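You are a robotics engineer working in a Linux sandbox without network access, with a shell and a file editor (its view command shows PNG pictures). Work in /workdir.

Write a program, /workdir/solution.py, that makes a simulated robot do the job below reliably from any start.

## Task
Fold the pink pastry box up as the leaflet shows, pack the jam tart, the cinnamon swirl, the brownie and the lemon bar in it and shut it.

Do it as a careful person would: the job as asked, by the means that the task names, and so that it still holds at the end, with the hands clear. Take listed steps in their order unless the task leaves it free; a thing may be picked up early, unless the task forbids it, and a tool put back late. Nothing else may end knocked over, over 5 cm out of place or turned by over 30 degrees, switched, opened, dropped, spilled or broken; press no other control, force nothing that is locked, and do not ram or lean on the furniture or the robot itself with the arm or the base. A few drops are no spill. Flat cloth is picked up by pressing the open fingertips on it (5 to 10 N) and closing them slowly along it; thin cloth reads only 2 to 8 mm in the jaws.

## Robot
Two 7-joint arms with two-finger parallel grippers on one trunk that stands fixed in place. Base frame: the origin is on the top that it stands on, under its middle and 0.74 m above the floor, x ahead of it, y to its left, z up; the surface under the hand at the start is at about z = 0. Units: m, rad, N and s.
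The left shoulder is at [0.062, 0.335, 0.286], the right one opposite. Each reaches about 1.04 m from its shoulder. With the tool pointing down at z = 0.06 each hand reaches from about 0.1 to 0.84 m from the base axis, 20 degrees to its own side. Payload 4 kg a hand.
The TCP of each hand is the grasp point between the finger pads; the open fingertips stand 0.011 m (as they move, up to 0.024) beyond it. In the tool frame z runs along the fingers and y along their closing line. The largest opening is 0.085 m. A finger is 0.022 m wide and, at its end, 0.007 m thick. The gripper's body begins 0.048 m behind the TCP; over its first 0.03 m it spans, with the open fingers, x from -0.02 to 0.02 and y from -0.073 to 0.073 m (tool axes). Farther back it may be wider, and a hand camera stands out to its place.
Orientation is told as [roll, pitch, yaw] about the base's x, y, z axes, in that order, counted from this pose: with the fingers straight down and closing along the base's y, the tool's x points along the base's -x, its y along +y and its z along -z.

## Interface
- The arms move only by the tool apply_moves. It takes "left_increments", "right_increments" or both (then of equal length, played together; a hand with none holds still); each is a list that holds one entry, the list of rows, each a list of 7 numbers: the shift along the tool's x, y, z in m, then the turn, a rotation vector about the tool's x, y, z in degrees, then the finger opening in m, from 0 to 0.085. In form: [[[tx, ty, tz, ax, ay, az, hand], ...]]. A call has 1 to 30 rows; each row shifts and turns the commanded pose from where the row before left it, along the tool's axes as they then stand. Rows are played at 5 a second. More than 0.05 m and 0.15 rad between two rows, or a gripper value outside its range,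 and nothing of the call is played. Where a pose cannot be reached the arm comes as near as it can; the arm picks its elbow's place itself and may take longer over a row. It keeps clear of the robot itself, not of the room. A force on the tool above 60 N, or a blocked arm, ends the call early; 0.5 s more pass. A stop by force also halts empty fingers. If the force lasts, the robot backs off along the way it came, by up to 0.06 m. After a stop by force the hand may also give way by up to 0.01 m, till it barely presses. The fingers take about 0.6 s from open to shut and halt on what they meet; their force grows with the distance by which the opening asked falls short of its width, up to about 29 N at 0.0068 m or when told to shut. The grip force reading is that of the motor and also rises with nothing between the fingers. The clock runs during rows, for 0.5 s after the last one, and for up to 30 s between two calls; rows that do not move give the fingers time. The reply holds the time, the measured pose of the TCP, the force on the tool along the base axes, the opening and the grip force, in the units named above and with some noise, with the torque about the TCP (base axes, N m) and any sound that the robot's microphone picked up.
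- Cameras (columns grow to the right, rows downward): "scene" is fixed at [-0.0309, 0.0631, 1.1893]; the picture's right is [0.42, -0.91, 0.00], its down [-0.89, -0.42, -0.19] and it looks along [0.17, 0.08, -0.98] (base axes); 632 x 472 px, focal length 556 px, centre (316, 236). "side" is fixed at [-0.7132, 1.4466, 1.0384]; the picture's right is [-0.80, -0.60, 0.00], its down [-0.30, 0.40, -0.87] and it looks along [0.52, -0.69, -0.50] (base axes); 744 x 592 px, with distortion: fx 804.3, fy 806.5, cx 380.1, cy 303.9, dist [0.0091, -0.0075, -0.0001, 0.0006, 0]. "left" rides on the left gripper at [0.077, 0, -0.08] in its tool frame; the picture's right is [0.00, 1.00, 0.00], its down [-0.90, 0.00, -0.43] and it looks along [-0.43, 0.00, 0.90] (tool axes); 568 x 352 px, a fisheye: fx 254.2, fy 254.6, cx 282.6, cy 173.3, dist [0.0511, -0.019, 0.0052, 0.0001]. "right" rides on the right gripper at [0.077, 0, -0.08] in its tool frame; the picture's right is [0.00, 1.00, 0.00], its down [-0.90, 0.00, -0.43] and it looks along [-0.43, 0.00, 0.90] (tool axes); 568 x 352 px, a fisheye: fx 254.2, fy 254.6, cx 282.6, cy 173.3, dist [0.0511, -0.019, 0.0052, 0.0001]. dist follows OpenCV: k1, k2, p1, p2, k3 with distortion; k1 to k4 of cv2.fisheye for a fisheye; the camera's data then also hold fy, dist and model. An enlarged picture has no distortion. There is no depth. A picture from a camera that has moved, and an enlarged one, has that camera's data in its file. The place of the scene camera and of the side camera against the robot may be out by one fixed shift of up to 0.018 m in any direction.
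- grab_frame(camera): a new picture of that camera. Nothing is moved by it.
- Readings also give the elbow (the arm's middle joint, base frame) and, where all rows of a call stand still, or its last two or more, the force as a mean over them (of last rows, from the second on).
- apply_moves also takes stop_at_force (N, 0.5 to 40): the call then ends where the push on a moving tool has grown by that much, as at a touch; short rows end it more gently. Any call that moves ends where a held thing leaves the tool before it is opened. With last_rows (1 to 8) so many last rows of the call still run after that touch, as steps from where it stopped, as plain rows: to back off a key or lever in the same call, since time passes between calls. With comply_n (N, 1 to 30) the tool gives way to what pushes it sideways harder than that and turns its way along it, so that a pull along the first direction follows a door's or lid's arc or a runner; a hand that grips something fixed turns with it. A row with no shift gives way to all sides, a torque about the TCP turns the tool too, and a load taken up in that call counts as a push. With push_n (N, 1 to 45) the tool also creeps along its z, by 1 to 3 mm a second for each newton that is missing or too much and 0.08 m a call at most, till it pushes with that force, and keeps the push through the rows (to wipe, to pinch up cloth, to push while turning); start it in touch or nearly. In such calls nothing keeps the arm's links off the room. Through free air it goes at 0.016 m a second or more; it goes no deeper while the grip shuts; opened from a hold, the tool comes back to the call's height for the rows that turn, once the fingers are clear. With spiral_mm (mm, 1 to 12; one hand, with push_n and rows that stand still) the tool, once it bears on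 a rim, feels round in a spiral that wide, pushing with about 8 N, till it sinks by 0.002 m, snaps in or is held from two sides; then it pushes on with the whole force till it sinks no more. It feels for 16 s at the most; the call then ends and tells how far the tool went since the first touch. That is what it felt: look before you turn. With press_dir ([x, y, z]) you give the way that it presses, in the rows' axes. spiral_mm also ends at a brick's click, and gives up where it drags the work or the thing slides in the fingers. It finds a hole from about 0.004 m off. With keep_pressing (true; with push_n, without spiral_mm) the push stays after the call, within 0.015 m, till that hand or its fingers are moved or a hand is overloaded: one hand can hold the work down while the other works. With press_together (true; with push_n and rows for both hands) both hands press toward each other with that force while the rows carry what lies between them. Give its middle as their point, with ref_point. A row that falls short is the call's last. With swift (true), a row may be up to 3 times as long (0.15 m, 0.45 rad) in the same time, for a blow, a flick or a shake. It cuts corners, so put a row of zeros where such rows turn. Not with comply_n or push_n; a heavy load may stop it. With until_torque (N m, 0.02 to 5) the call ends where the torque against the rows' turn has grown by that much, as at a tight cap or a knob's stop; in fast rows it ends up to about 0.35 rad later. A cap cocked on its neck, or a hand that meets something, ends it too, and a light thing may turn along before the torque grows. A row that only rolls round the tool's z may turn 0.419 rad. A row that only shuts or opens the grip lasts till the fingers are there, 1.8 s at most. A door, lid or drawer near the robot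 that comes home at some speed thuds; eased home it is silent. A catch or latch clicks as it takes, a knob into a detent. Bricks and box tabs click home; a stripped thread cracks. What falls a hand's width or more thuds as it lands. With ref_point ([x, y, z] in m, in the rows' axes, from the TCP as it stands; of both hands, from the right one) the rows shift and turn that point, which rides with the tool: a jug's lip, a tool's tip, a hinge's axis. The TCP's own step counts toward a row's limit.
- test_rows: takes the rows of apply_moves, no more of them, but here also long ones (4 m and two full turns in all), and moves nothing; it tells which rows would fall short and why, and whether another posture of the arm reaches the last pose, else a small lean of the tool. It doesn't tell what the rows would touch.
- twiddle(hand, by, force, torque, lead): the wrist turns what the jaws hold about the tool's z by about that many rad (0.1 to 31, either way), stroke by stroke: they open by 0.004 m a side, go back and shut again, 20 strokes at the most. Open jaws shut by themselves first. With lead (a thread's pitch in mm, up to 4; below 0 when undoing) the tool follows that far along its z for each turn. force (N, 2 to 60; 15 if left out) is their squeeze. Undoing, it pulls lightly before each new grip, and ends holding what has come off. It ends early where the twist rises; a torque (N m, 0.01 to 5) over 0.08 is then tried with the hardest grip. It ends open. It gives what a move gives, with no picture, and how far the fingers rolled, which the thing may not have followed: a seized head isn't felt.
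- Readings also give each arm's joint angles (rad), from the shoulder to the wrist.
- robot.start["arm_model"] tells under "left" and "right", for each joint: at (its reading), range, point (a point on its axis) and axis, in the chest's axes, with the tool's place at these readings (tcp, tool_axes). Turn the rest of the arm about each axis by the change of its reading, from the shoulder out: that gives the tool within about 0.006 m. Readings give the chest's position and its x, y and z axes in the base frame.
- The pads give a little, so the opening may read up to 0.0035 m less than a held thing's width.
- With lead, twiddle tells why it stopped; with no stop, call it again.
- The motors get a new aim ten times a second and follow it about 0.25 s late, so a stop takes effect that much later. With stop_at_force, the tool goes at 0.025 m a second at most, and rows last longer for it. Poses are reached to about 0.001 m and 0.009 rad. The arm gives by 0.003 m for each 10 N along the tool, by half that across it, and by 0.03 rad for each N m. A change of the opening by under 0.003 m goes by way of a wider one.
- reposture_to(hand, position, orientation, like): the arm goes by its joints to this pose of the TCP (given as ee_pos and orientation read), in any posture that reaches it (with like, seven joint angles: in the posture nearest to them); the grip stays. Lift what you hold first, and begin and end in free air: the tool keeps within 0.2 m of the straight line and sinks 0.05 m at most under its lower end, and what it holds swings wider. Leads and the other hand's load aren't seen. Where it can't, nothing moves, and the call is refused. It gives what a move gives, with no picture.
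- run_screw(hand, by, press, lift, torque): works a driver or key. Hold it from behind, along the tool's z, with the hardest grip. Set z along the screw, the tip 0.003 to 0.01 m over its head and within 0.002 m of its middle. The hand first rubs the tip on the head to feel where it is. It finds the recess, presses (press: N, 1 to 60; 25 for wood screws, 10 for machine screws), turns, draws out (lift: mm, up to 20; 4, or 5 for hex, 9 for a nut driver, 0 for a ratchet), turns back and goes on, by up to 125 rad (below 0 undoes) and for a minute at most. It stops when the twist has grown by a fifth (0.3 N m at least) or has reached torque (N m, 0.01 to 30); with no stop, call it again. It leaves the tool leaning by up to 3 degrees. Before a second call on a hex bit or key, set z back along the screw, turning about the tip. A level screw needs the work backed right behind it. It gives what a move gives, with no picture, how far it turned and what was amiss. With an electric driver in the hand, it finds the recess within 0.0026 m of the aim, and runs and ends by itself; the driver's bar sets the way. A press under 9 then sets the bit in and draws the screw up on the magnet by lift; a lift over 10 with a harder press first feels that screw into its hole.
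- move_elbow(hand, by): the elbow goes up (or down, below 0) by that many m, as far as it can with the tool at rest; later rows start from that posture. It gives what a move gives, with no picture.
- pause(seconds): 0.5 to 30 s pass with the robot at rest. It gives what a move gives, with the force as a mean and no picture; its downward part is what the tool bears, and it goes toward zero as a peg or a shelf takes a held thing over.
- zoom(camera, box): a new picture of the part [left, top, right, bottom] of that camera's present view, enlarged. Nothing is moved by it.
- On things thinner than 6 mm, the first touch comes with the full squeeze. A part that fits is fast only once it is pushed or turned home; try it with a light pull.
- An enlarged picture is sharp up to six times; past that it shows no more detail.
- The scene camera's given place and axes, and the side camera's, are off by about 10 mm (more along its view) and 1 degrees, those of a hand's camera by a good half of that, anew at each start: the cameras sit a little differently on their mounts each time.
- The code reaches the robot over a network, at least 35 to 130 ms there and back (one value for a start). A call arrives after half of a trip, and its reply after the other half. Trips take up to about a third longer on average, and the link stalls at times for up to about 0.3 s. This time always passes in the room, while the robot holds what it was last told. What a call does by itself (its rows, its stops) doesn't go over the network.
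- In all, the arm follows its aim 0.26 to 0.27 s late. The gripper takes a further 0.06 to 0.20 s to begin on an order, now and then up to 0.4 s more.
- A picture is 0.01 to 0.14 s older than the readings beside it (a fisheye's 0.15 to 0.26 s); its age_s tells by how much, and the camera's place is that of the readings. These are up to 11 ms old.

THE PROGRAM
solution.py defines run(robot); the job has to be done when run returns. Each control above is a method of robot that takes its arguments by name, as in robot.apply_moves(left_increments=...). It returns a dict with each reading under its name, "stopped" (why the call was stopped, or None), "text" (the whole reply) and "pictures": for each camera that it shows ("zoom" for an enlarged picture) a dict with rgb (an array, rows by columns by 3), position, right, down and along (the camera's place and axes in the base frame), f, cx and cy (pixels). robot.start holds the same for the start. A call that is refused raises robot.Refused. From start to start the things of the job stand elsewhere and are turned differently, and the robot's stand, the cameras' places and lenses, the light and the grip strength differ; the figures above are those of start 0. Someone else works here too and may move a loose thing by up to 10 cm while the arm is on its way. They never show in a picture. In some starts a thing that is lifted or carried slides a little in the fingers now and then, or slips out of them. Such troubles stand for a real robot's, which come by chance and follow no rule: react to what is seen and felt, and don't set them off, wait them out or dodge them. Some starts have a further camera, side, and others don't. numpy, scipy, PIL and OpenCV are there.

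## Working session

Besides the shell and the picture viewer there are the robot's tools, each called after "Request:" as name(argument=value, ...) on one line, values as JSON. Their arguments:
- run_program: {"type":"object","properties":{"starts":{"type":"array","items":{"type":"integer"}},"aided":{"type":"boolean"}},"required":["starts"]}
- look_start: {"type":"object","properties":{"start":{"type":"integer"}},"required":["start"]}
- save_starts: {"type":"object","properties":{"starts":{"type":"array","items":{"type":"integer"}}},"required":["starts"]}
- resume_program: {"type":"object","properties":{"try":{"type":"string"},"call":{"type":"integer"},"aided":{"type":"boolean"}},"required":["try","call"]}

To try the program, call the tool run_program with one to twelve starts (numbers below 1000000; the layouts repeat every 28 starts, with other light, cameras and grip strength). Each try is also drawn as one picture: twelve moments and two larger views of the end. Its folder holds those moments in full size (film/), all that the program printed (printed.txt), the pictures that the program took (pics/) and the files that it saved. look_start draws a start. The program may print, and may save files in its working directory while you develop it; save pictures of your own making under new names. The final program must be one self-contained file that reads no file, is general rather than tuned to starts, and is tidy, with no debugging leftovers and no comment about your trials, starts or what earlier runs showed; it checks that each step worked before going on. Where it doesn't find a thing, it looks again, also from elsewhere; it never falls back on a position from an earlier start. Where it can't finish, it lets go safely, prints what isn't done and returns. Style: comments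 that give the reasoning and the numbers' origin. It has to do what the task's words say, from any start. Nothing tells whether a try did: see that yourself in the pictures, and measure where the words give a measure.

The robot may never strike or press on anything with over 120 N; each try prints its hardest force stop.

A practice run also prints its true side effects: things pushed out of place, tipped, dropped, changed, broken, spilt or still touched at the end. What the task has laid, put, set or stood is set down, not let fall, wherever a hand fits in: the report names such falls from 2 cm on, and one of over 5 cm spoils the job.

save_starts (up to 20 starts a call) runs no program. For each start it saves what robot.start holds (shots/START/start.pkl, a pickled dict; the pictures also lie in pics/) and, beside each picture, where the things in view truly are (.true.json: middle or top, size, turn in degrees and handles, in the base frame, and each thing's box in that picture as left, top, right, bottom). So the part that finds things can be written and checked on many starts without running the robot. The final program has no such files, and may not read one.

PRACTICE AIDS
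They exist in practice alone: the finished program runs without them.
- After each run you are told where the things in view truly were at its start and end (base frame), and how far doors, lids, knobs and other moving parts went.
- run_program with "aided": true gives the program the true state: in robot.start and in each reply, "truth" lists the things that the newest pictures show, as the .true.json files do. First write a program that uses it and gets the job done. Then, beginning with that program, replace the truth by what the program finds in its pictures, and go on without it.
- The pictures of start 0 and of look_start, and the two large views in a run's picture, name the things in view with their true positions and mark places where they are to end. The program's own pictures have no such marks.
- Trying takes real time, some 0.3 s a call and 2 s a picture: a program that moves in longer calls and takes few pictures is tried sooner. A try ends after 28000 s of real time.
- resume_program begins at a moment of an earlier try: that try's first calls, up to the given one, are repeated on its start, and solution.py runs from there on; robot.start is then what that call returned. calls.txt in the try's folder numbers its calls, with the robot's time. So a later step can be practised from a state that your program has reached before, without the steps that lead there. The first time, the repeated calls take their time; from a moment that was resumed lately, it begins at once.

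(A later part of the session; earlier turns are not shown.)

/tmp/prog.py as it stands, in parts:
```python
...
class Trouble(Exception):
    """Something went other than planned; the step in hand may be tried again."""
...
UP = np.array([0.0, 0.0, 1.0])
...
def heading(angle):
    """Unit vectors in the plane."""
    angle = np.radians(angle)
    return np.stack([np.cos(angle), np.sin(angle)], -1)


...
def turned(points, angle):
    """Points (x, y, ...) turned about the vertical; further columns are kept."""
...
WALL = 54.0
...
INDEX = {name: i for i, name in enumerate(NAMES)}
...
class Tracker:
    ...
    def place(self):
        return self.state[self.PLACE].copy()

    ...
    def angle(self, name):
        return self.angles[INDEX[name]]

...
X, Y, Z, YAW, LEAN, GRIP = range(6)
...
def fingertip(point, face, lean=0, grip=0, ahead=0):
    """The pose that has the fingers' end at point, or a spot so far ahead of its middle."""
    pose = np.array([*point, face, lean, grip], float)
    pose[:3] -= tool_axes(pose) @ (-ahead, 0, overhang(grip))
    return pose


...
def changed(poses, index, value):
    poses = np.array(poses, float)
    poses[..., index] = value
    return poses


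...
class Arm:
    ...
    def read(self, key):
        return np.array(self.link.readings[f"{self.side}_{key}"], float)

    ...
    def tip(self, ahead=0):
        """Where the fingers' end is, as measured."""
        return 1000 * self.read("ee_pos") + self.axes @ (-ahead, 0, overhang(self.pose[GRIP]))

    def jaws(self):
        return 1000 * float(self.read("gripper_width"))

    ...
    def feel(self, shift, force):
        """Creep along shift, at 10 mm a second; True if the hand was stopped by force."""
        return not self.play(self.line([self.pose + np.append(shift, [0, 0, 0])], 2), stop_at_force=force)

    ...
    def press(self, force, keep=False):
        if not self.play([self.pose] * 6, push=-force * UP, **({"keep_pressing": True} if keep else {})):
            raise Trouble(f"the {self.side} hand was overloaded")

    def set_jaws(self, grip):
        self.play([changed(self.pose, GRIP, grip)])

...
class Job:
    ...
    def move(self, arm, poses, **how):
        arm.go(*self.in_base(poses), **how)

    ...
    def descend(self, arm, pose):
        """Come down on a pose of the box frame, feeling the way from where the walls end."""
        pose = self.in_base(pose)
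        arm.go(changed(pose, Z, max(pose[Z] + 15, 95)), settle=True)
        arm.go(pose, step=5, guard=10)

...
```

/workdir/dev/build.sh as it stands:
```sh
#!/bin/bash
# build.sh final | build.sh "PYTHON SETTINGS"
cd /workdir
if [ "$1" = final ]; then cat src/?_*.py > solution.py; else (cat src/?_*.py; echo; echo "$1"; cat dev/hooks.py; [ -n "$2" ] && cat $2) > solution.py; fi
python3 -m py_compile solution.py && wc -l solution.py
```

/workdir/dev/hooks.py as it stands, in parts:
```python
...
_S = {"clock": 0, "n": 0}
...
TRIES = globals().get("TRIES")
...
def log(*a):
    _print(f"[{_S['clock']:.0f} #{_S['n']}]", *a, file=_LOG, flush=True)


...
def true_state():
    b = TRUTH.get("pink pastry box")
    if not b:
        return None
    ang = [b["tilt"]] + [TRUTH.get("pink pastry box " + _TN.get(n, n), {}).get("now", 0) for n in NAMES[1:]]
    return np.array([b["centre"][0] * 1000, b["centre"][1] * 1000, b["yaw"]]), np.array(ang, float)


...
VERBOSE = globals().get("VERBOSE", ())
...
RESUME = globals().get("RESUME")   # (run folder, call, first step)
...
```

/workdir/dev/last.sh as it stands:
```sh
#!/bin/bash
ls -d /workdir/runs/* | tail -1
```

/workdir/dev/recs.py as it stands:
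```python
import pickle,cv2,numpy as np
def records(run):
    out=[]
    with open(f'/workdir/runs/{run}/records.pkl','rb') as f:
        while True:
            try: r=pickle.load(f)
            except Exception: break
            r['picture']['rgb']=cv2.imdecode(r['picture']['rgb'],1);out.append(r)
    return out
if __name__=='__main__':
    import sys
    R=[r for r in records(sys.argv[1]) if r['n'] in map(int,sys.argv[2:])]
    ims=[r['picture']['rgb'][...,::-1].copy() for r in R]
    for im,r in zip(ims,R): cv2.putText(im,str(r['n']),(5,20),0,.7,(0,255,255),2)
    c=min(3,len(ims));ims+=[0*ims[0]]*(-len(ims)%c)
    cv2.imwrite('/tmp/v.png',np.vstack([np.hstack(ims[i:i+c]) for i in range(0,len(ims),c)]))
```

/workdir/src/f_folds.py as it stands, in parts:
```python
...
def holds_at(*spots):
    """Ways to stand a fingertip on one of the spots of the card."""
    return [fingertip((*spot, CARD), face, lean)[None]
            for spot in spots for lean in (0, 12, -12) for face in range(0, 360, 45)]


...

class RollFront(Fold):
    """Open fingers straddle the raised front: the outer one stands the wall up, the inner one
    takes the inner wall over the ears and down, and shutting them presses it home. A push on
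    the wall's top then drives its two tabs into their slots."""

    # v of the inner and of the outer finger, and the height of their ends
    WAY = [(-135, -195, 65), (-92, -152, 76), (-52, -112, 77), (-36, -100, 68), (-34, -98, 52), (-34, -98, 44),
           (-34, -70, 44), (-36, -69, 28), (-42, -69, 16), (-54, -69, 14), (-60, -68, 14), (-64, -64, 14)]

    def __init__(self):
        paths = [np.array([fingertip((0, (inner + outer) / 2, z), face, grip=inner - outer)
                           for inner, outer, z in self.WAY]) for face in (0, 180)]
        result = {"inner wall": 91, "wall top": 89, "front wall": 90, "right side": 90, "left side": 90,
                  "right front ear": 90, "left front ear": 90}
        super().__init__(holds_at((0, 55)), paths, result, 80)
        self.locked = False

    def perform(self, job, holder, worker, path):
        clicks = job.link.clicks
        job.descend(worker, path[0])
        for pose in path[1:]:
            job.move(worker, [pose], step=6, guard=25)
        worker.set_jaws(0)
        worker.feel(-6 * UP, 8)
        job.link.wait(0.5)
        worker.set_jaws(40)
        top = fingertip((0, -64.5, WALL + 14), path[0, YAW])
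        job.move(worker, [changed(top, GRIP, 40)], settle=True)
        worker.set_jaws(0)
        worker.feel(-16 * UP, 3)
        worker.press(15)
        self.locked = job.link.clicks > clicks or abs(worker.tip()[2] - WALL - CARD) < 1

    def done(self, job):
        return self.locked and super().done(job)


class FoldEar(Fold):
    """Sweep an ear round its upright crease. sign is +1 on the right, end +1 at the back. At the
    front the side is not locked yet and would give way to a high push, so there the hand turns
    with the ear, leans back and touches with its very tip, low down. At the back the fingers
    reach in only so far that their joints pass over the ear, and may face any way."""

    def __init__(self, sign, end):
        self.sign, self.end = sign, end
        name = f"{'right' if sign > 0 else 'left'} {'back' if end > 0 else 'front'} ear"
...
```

```bash
cd /workdir; cat $(dev/last.sh)/log.txt | cut -c1-170 | tail -n +12
```

```text
[419 #169]      r [  -1.  -165.7   64.6] F [-0.2  0.  -0.7] g 59.6/0  
[421 #170]      r [  -0.9 -122.2   76. ] F [-0.3 -0.2 -0.2] g 59.6/0 Rs=85 Ls=77 Rfe=86 Lfe=83 F=67 T=34 I=6 
[423 #171]      r [  0.1 -83.4  76.2] F [-0.2 -0.4  0.3] g 59.6/0 Rs=84 Ls=78 Rfe=92 Lfe=97 F=90 T=39 I=7 
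[424 #172]      r [  0.2 -68.7  67.9] F [ 0.  -2.1  1.8] g 64.8/0 Rs=84 Ls=82 Rfe=111 Lfe=104 F=92 T=56 I=12 
[426 #173]      r [  0.3 -65.3  54.3] F [-0.4  0.   5.1] g 65.3/2 Rs=87 Ls=86 Rfe=103 Lfe=102 F=91 T=60 I=34 
[426 #174]      r [  0.3 -66.8  44.2] F [ 0.  -1.1  2.5] g 65.3/1 Rs=88 Ls=88 Rfe=94 Lfe=94 F=90 T=69 I=46 
[428 #175]      r [  0.4 -53.4  43.6] F [-0.2  0.5  1.1] g 35.8/0 Rs=88 Ls=88 Rfe=90 Lfe=90 F=89 T=77 I=39 
[429 #176]      r [ -0.4 -53.5  27.2] F [0.3 0.9 2. ] g 33.5/0 Rs=90 Ls=90 Rfe=90 Lfe=90 F=89 T=95 I=42 
[430 #177]      r [ -0.9 -56.5  15.8] F [-0.2  1.3  1.7] g 27.2/1 Rs=90 Ls=90 Rfe=90 Lfe=90 F=89 T=99 I=54 
[431 #178]      r [ -0.7 -59.7  14.6] F [-1.1  5.4  2.3] g 18.2/8 Rs=90 Ls=90 Rfe=90 Lfe=90 F=89 T=98 I=66 
[432 #179]      r [ -1.3 -61.6  15.6] F [-1.6  2.   4.9] g 12.7/16 Rs=89 Ls=89 Rfe=90 Lfe=90 F=89 T=81 I=90 
[433 #180]      r [ -1.2 -64.9  15.6] F [-2.6 -0.2  5.4] g 6.2/30 Rs=89 Ls=89 Rfe=90 Lfe=90 F=90 T=74 I=107 
[434 #181]      r [ -1.2 -64.9  15.5] F [-1.6 -1.2  6.4] g 6.2/30 Rs=89 Ls=89 Rfe=90 Lfe=90 F=90 T=74 I=106 
[435 #182]      r [ -1.2 -65.   15.5] F [ 0.8 -0.5  2.3] g 6.2/29  STOP
[436 #183]      r [ -1.1 -64.9  15.5] F [-0.8 -2.2  1.2] g 6.2/29  
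[438 #184]      r [ -0.9 -64.   17.5] F [0.5 0.6 1.2] g 40.2/0 Rs=89 Ls=89 Rfe=90 Lfe=90 F=90 T=73 I=106 
[439 #185]      r [ -2.2 -65.5  69.7] F [ 0.4  0.  -0.2] g 40.2/0  
[440 #186]      r [ -1.6 -65.1  67.9] F [-0.2  0.  -0.1] g 0.0/22  
[443 #187]      r [ -0.4 -64.5  57.3] F [-0.6 -0.1  1. ] g 0.0/22  STOP
[444 #188]      r [  0.  -64.5  56.4] F [-2.9 -0.9 14.3] g 0.0/22 Rs=89 Ls=89 Rfe=90 Lfe=90 F=90 T=73 I=105 
[445 #189]      r [ -1.4 -62.8 117.6] F [-0.6 -0.3  0.6] g 0.0/22 Rs=89 Ls=89 Rfe=90 Lfe=90 F=90 T=73 I=106 
[446 #190]      r [ -1.  -62.9 117.4] F [ 0.5  0.4 -0.8] g 0.0/22  
[448 #191]      l [ -1.6  53.4 119.5] F [-0.3  1.2 -0.1] g 0.0/24 Rs=89 Ls=89 Rfe=90 Lfe=90 F=90 T=73 I=105 
[449 #192]      l [ -1.8  53.2 119.6] F [-0.3  0.1  0.3] g 0.0/24  
[449 #193]   look r err [-2.1 -0.6 -0.6] | T=73 I=105 | off Rs+3 T+16 I-14
[449 #193] == fold in the back ears real 54
[449 #193] choose left back ear r [315.   0.] hold [ 50.  10. 180.  12.] [361.7  96.2  38.4] -> stay (0.4s)
[464 #197]   look r err [-0.6 -0.7 -0.4] | T=73 I=105 | off 
[471 #201]   look r err [ 0.2 -0.6 -0.4] | T=73 I=105 | off 
[498 #211]   look r err [ 0.8 -0.4 -0.3] | T=73 I=104 Lbe=84 | off Lbe+4
[498 #211] choose right back ear l [0. 0.] hold [-22. -30.  90.  12.] [363.9  98.2  38.7] -> [363.9  18.2  38.7] (4.7s)
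[498 #211]  leg l [81.5  0.  90. ] 5/5 (0.0s)
[512 #214]   look l err [ 0.2 -0.7 -0.3] | T=73 I=104 Lbe=84 | off 
[523 #222]   look l err [-1.4 -1.7 -0.7] | T=73 I=104 Lbe=84 | off 
[523 #222] choose right back ear l [0. 0.] hold [-22. -30.  90.  12.] [365.   17.8  38.3] -> stay (0.2s)
[540 #226]   look l err [-1.2 -1.3 -0.6] | T=73 I=104 Lbe=84 | off 
[547 #230]   look l err [-0.8  0.3 -0.5] | T=73 I=104 Lbe=84 | off 
[574 #240]   look l err [-0.4 -0.6 -0.5] | Rs=86 Ls=85 Rfe=86 Lfe=84 F=51 T=50 I=60 Rbe=82 Lbe=84 | off Ls+4 Rfe+4 Lfe+6 F+39 T+23 I+43 Rbe+4
[574 #240] == get hold of the lid real 192
[574 #240] choose flap r [270.   0.] hold [  3.5 156.5 135.   12. ] [365.   19.3  38.5] -> [445.   99.3  88.5] (3.2s)
[574 #240]  leg l [-81.5   0.   90. ] 8/8 (0.0s)
[584 #243]   look l err [-0.5 -0.8 -0.5] | Rs=86 Ls=85 Rfe=86 Lfe=84 F=51 T=50 I=60 Rbe=82 Lbe=84 | off 
[597 #251]   look l err [-1.5 -2.  -0.6] | Rs=86 Ls=85 Rfe=86 Lfe=84 F=50 T=50 I=60 Rbe=82 Lbe=84 | off 
[597 #251] choose flap r [270.   0.] hold [  3.5 156.5 135.   12. ] [447.9  99.5  88.4] -> stay (0.1s)
[610 #255]   look r err [-1.4 -1.7 -0.6] | Rs=86 Ls=85 Rfe=86 Lfe=84 F=50 T=50 I=60 Rbe=82 Lbe=84 | off 
[616 #259]   look r err [-1.4 -0.3 -0.8] | Rs=86 Ls=85 Rfe=86 Lfe=84 F=50 T=50 I=60 Rbe=82 Lbe=84 | off 
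[650 #277]   look r err [-1.1  0.5 -0.5] | Rs=86 Ls=85 Rfe=86 Lfe=84 F=50 T=50 I=60 Rbe=82 Lbe=84 Fl=45 | off 
[650 #277] == raise the back wall real 273
[650 #277] PRINT While trying to raise the back wall: there is no place on the table where the arms can do it.
[660 #281] PRINT While trying to raise the back wall: there is no place on the table where the arms can do it.
[668 #285] PRINT Not done: raise the back wall; fold the lid's wings; fold the lid's flap; pack the pastries; shut the lid.
[672 #289] END real 297
[672 #289] Rs=86 Ls=85 Rfe=86 Lfe=84 F=50 T=50 I=60 Rbe=82 Lbe=84 Fl=45 {'brownie': ([-303.0, 140.0, 17.0], 0), 'lemon bar': ([-379.0, 104.0, 17.0], 0), 'cinnamon swirl':
```

```bash
cd /workdir && cat > dev/x2.py <<'EOF'

def tab():
    a = true_state()[1]
    F, T, I = (a[INDEX[n]] for n in ("front wall", "wall top", "inner wall"))
    p = np.array([-67, 0.85]) + 54 * heading(180 - F) + 5 * heading(180 - F - T) + 53.5 * heading(180 - F - T - I)
    return f"F {F} T {T} I {I} tab v {p[0]:.2f} z {p[1]:.2f}"


def perform(self, job, holder, worker, path):
    job.descend(worker, path[0])
    for pose in path[1:9]:
        job.move(worker, [pose], step=6, guard=25)
    def S(inner, z, outer=-68.5):
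        job.move(worker, [fingertip((0, (inner + outer) / 2, z), path[0, YAW], grip=inner - outer)], step=6, settle=True)
        log(f"{inner} {z} g {worker.jaws():.1f}/{float(worker.read('gripper_force')):.0f}", turned(worker.read("force"), -job.box.place[2]), tab())
    for inner in (-50, -54, -57.5, -48, -59.5, -48, -60.5, -48, -61.5, -48, -62.5, -48, -64, -48, -68.5, -48):
        S(inner, 14)
    raise GiveUp


RollFront.perform = perform
EOF
dev/build.sh "USE_TRUTH=2.5;RESUME=('039_start4',159,'lock');TRIES=1" dev/x2.py
```

```text
1837 solution.py
```

Request:
resume_program(try="039_start4", call=159, aided=true)

```text
start 4: the program ran to its end; ended at 457 s after 38 calls; force stops 0; side effects: none; picture: runs/042_start4/film.png
truly, at the start (base frame, m): pink pastry box middle [0.197, 0.054, 0.001], turned -91.0 degrees; jam tart middle [0.215, -0.234, 0.017], turned -68.0 degrees; pink pastry box inside top [0.198, 0.054, 0.002], turned -91.0 degrees; cinnamon swirl middle [0.25, -0.31, 0.017], turned -28.0 degrees; brownie middle [0.302, -0.2, 0.017], turned -60.0 degrees; lemon bar middle [0.336, -0.276, 0.017], turned -148.0 degrees; pink pastry box right lid wing middle [0.384, -0.047, 0.001], turned to 0.0 degrees (shut 90.0, open 0.0); pink pastry box right back ear middle [0.289, -0.055, 0.001], turned to 0.0 degrees (shut 90.0, open 0.0); pink pastry box lid middle [0.382, 0.051, 0.001], turned to 0.0 degrees (shut 90.0, open 0.0); pink pastry box back wall middle [0.291, 0.053, 0.001], turned to -0.0 degrees (shut 90.0, open 0.0); pink pastry box lid flap middle [0.468, 0.05, 0.001], turned to 0.0 degrees (shut 90.0, open 0.0); pink pastry box right side middle [0.196, -0.054, 0.001], turned to -0.0 degrees (shut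 90.0, open 0.0); pink pastry box left lid wing middle [0.386, 0.15, 0.001], turned to 0.0 degrees (shut 90.0, open 0.0); serving slate middle [0.275, -0.254, 0.004], turned -68.0 degrees; pink pastry box left back ear middle [0.292, 0.16, 0.001], turned to 0.0 degrees (shut 90.0, open 0.0); pink pastry box right front ear middle [0.102, -0.053, 0.001], turned to -0.0 degrees (shut 90.0, open 0.0)
truly, at the end (base frame, m): pink pastry box middle [0.362, 0.097, 0.001], turned 39.0 degrees; jam tart middle [0.215, -0.234, 0.017], turned -68.0 degrees; pink pastry box inside top [0.362, 0.098, 0.002], turned 39.0 degrees; cinnamon swirl middle [0.25, -0.31, 0.017], turned -28.0 degrees; brownie middle [0.302, -0.2, 0.017], turned -60.0 degrees; lemon bar middle [0.336, -0.276, 0.017], turned -148.0 degrees; pink pastry box wall top middle [0.403, 0.047, 0.055], turned to 82.8 degrees (shut 90.0, open 0.0); pink pastry box inner wall middle [0.401, 0.049, 0.029], turned to 96.4 degrees (shut 90.0, open 0.0); pink pastry box front wall middle [0.404, 0.045, 0.028], turned to 89.5 degrees (shut 90.0, open 0.0); pink pastry box right front ear middle [0.444, 0.079, 0.028], turned to 89.6 degrees (shut 90.0, open 0.0); pink pastry box left front ear middle [0.362, 0.014, 0.028], turned to 89.6 degrees (shut 90.0, open 0.0); pink pastry box right back ear middle [0.368, 0.222, 0.028], turned to -0.4 degrees (shut 90.0, open 0.0); pink pastry box left back ear middle [0.24, 0.12, 0.028], turned to -0.4 degrees (shut 90.0, open 0.0); pink pastry box back wall middle [0.304, 0.171, 0.001], turned to 0.1 degrees (shut 90.0, open 0.0); pink pastry box right side middle [0.426, 0.148, 0.028], turned to 88.9 degrees (shut 90.0, open 0.0); pink pastry box left side middle [0.299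, 0.047, 0.028], turned to 89.0 degrees (shut 90.0, open 0.0)
truly, parts that move: pink pastry box right lid wing turns from 90 (shut) to 0 (open) degrees: 0 at the start, 0 to 0 on the way, 0 at the end; pink pastry box right back ear turns from 90 (shut) to 0 (open) degrees: 0 at the start, -0.4 to 0 on the way, -0.4 at the end; pink pastry box lid turns from 90 (shut) to 0 (open) degrees: 0 at the start, -0.1 to 0 on the way, -0.1 at the end; pink pastry box back wall turns from 90 (shut) to 0 (open) degrees: -0 at the start, -0 to 0.6 on the way, 0.1 at the end; pink pastry box lid flap turns from 90 (shut) to 0 (open) degrees: 0 at the start, 0 to 0 on the way, 0 at the end; pink pastry box right side turns from 90 (shut) to 0 (open) degrees: -0 at the start, -0 to 90 on the way, 88.9 at the end; pink pastry box left lid wing turns from 90 (shut) to 0 (open) degrees: 0 at the start, 0 to 0 on the way, 0 at the end; pink pastry box left back ear turns from 90 (shut) to 0 (open) degrees: 0 at the start, -0.4 to 0 on the way, -0.4 at the end
```

```bash
cd /workdir; cat $(dev/last.sh)/log.txt | cut -c1-170 | tail -n +3
```

```text
[409 #163]   look r err [ 0.1 -0.7 -0.2] | Rs=85 Ls=78 Rfe=86 Lfe=80 F=44 T=30 I=5 | off 
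[416 #167]   look r err [ 0.3 -1.5 -0.4] | Rs=85 Ls=78 Rfe=86 Lfe=80 F=44 T=30 I=5 | off 
[432 #178] -50 14 g 19.3/2 [0.6 3.3 1.5] F 89.2 T 98.8 I 64.8 tab v -46.98 z 3.04
[434 #179] -54 14 g 17.5/8 [ 1.8  5.7 -0.1] F 89.2 T 95.7 I 68.9 tab v -47.85 z 3.04
[435 #180] -57.5 14 g 13.5/9 [0.5 4.8 0.2] F 89.2 T 82.1 I 88.2 tab v -53.06 z 3.00
[436 #181] -48 14 g 21.2/1 [-0.   0.9 -0.3] F 88.9 T 80.9 I 82.3 tab v -46.67 z 4.82
[438 #182] -59.5 14 g 11.3/7 [0.2 2.3 1.7] F 89.4 T 76.4 I 97.4 tab v -56.38 z 2.95
[439 #183] -48 14 g 20.7/0 [ 0.1 -0.3  0.4] F 89.3 T 76.3 I 97.4 tab v -56.30 z 2.99
[440 #184] -60.5 14 g 9.7/6 [ 2.3 -0.8 -0.4] F 89.5 T 74.0 I 101.8 tab v -58.29 z 2.95
[441 #185] -48 14 g 20.6/0 [ 0.5 -1.2 -0.9] F 89.5 T 74.0 I 101.8 tab v -58.29 z 2.95
[442 #186] -61.5 14 g 8.3/3 [-2.8  0.8  0. ] F 89.6 T 73.1 I 104.9 tab v -60.36 z 2.88
[444 #187] -48 14 g 20.8/0 [ 0.3 -0.3 -1.1] F 89.6 T 73.2 I 105.0 tab v -60.55 z 2.87
[445 #188] -62.5 14 g 6.4/2 [3.1 0.6 0.5] F 89.7 T 75.3 I 105.0 tab v -62.45 z 2.64
[446 #189] -48 14 g 20.3/0 [-0.1 -0.3 -0.3] F 89.6 T 77.9 I 101.2 tab v -61.28 z 2.44
[448 #190] -64 14 g 6.3/4 [-1.5  2.7 -0.2] F 89.6 T 79.8 I 100.6 tab v -62.46 z 2.27
[449 #191] -48 14 g 20.1/0 [ 0.  -0.6  0.3] F 89.6 T 79.7 I 99.4 tab v -61.25 z 2.29
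[450 #192] -68.5 14 g 6.7/29 [1.4 3.8 1.6] F 89.6 T 81.1 I 99.4 tab v -62.54 z 2.16
[452 #193] -48 14 g 20.5/0 [0.8 0.2 0.3] F 89.5 T 82.8 I 96.4 tab v -61.30 z 2.03
[452 #193] PRINT Not done: lock the inner wall; fold in the back ears; get hold of the lid; raise the back wall; fold the lid's wings; fold the lid's flap; pack the pastr
[457 #197] END real 68
[457 #197] T=83 I=96 {'brownie': ([-234.0, -193.0, 17.0], 0), 'lemon bar': ([-255.0, -274.0, 17.0], 0), 'cinnamon swirl': ([-343.0, -246.0, 17.0], 0), 'jam tart': ([-323.
```

```bash
cd /workdir
python3 - <<'EOF'
s=open('src/f_folds.py').read()
old=s[s.index("class RollFront"):s.index("class FoldEar")]
s=s.replace(old,'''class RollFront(Fold):
    """With open fingers, stand the front wall up, take the inner wall over the ears and down, and
    squeeze it home. A hard squeeze would hold its two tabs up by friction; light ones, each with
    a stroke downward, work them into their slots. A push on the wall's top then clicks them in."""

    # v of the inner and of the outer finger, and the height of their ends. The way in depends on
    # how the front stands: just raised, sprung back from an earlier try, or upright but loose.
    RAISED = [(-135, -195, 65), (-92, -152, 76), (-52, -112, 77), (-36, -100, 68), (-34, -98, 52), (-34, -98, 44)]
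    SPRUNG = [(-46, -116, 33), (-26, -94, 42), (-12, -80, 48), (-2, -69, 49), (-34, -69, 47)]
    OVER = [(-34, -70, 44), (-36, -69, 28), (-42, -69, 17)]
    SQUEEZE = [(-48, -68.5, 18), (-64, -68.5, 18), (-64, -68.5, 13), (-48, -68.5, 13)]

    def __init__(self):
        result = {"front wall": 90, "wall top": 89, "inner wall": 91, "right side": 90, "left side": 90,
                  "right front ear": 90, "left front ear": 90}
        super().__init__(holds_at((0, 55)), [], result, 80)

    @staticmethod
    def straddle(way, face):
        return np.array([fingertip((0, (inner + outer) / 2, z), face, grip=inner - outer) for inner, outer, z in way])

    def options(self, job):
        bent = job.box.angle("wall top") + job.box.angle("inner wall")
        way = (self.RAISED + self.OVER if bent < 75 else self.SPRUNG + self.OVER if bent < 160 else [])
        self.paths = [self.straddle(way + self.SQUEEZE, face) for face in (0, 180)]
        return super().options(job)

    def perform(self, job, holder, worker, path):
        clicks, face = job.link.clicks, path[0, YAW]
        squeeze, top = self.straddle(self.SQUEEZE, face), fingertip((0, -64.5, WALL + 12), face)
        job.descend(worker, path[0])
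        for pose in path[1:-len(squeeze)]:
            job.move(worker, [pose], step=6, guard=25)
        for _ in range(3):
            for pose in [*squeeze] * 3:
                job.move(worker, [pose], step=2, settle=True)
            job.move(worker, [changed(top, GRIP, squeeze[0, GRIP])], settle=True)
            worker.set_jaws(0)
            worker.feel(-14 * UP, 3)
            worker.press(15)
            if job.link.clicks > clicks:
                return
            if worker.tip()[2] < WALL - 2:
                break
            job.move(worker, [top, changed(top, GRIP, squeeze[0, GRIP])], settle=True)
            job.move(worker, squeeze[:1], step=5, guard=10)
        raise Trouble("the tabs have not clicked")


''')
open('src/f_folds.py','w').write(s)
EOF
cat > dev/x2.py <<'EOF'

_perform = RollFront.perform
def perform(self, job, holder, worker, path):
    if not _S.get("once"):
        _S["once"] = 1
        job.descend(worker, path[0])
        for pose in path[1:9]:
            job.move(worker, [pose], step=6, guard=25)
        job.move(worker, self.straddle([(-25, -85, 25), (-25, -85, 70)], path[0, YAW]), step=10)
        return
    _perform(self, job, holder, worker, path)


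RollFront.perform = perform
_attempt2 = Job.attempt
def attempt(self, what, *a):
    global VERBOSE
    _attempt2(self, what, *a)
Job.attempt = attempt
EOF
dev/build.sh "USE_TRUTH=2.5;RESUME=('039_start4',159,'lock');TRIES=3;VERBOSE=['inner','front wall']" dev/x2.py
```

```text
1847 solution.py
```

Request:
resume_program(try="039_start4", call=159, aided=true)

```text
start 4: the program ran to its end; ended at 462 s after 40 calls; force stops 0; side effects: none; picture: runs/043_start4/film.png
truly, at the start (base frame, m): pink pastry box middle [0.197, 0.054, 0.001], turned -91.0 degrees; jam tart middle [0.215, -0.234, 0.017], turned -68.0 degrees; pink pastry box inside top [0.198, 0.054, 0.002], turned -91.0 degrees; cinnamon swirl middle [0.25, -0.31, 0.017], turned -28.0 degrees; brownie middle [0.302, -0.2, 0.017], turned -60.0 degrees; lemon bar middle [0.336, -0.276, 0.017], turned -148.0 degrees; pink pastry box right lid wing middle [0.384, -0.047, 0.001], turned to 0.0 degrees (shut 90.0, open 0.0); pink pastry box right back ear middle [0.289, -0.055, 0.001], turned to 0.0 degrees (shut 90.0, open 0.0); pink pastry box lid middle [0.382, 0.051, 0.001], turned to 0.0 degrees (shut 90.0, open 0.0); pink pastry box back wall middle [0.291, 0.053, 0.001], turned to -0.0 degrees (shut 90.0, open 0.0); pink pastry box lid flap middle [0.468, 0.05, 0.001], turned to 0.0 degrees (shut 90.0, open 0.0); pink pastry box right side middle [0.196, -0.054, 0.001], turned to -0.0 degrees (shut 90.0, open 0.0); pink pastry box left lid wing middle [0.386, 0.15, 0.001], turned to 0.0 degrees (shut 90.0, open 0.0); serving slate middle [0.275, -0.254, 0.004], turned -68.0 degrees; pink pastry box left back ear middle [0.292, 0.16, 0.001], turned to 0.0 degrees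 (shut 90.0, open 0.0); pink pastry box right front ear middle [0.102, -0.053, 0.001], turned to -0.0 degrees (shut 90.0, open 0.0)
truly, at the end (base frame, m): pink pastry box middle [0.362, 0.098, 0.001], turned 39.0 degrees; jam tart middle [0.215, -0.234, 0.017], turned -68.0 degrees; pink pastry box inside top [0.361, 0.099, 0.002], turned 39.0 degrees; cinnamon swirl middle [0.25, -0.31, 0.017], turned -28.0 degrees; brownie middle [0.302, -0.2, 0.017], turned -60.0 degrees; lemon bar middle [0.336, -0.276, 0.017], turned -148.0 degrees; pink pastry box inner wall middle [0.416, 0.032, 0.069], turned to 32.5 degrees (shut 90.0, open 0.0); pink pastry box wall top middle [0.426, 0.019, 0.045], turned to 43.1 degrees (shut 90.0, open 0.0); pink pastry box front wall middle [0.415, 0.033, 0.022], turned to 50.3 degrees (shut 90.0, open 0.0); pink pastry box right front ear middle [0.446, 0.08, 0.03], turned to 85.9 degrees (shut 90.0, open 0.0); pink pastry box left front ear middle [0.362, 0.011, 0.03], turned to 83.4 degrees (shut 90.0, open 0.0); pink pastry box right back ear middle [0.368, 0.223, 0.028], turned to -0.4 degrees (shut 90.0, open 0.0); pink pastry box back wall middle [0.303, 0.172, 0.001], turned to 0.0 degrees (shut 90.0, open 0.0); pink pastry box left back ear middle [0.238, 0.118, 0.028], turned to -0.4 degrees (shut 90.0, open 0.0); pink pastry box right side middle [0.426, 0.15, 0.028], turned to 85.8 degrees (shut 90.0, open 0.0); pink pastry box left side middle [0.297, 0.046, 0.028], turned to 84.5 degrees (shut 90.0, open 0.0)
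truly, parts that move: pink pastry box right lid wing turns from 90 (shut) to 0 (open) degrees: 0 at the start, 0 to 0 on the way, 0 at the end; pink pastry box right back ear turns from 90 (shut) to 0 (open) degrees: 0 at the start, -0.4 to 0 on the way, -0.4 at the end; pink pastry box lid turns from 90 (shut) to 0 (open) degrees: 0 at the start, -0.1 to 0 on the way, -0.1 at the end; pink pastry box back wall turns from 90 (shut) to 0 (open) degrees: -0 at the start, -0 to 0.2 on the way, 0 at the end; pink pastry box lid flap turns from 90 (shut) to 0 (open) degrees: 0 at the start, 0 to 0 on the way, 0 at the end; pink pastry box right side turns from 90 (shut) to 0 (open) degrees: -0 at the start, -0 to 89.2 on the way, 85.8 at the end; pink pastry box left lid wing turns from 90 (shut) to 0 (open) degrees: 0 at the start, 0 to 0 on the way, 0 at the end; pink pastry box left back ear turns from 90 (shut) to 0 (open) degrees: 0 at the start, -0.4 to 0 on the way, -0.4 at the end
```

```bash
cd /workdir; cat $(dev/last.sh)/log.txt | cut -c1-170 | tail -n +22 | sed 's/Rs=8. Ls=8. //;s/Rs=9. Ls=9. //;s/Rfe=90 Lfe=90 //' | grep -v "g [0-9./]*  $"
```

```text
[433 #179]      r [  1.2 -55.4 132.3] F [ 0.4  0.5 -0.4] g 60.4/0 Rfe=86 Lfe=84 F=50 T=43 I=32 
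[436 #181]      l [ -0.8  53.4 121.8] F [ 0.2  0.6 -0.8] g 0.0/24 Rfe=86 Lfe=83 F=50 T=43 I=32 
[437 #183]   look r err [-0.8 -2.4 -0.4] | Rfe=86 Lfe=83 F=50 T=43 I=32 | off Rs+5 Rfe+4 Lfe+5 F+41 T+46 I+58
[437 #183] PRINT While trying to lock the inner wall: the front wall stands at only 50 degrees.
[441 #187] PRINT While trying to lock the inner wall: there is no place on the table where the arms can do it.
[449 #191] PRINT While trying to lock the inner wall: there is no place on the table where the arms can do it.
[458 #195] PRINT Not done: lock the inner wall; fold in the back ears; get hold of the lid; raise the back wall; fold the lid's wings; fold the lid's flap; pack the pastr
[462 #199] END real 66
[462 #199] Rfe=86 Lfe=83 F=50 T=43 I=32 {'brownie': ([-234.0, -194.0, 17.0], 0), 'lemon bar': ([-256.0, -274.0, 17.0], 0), 'cinnamon swirl': ([-344.0, -247.0,
```

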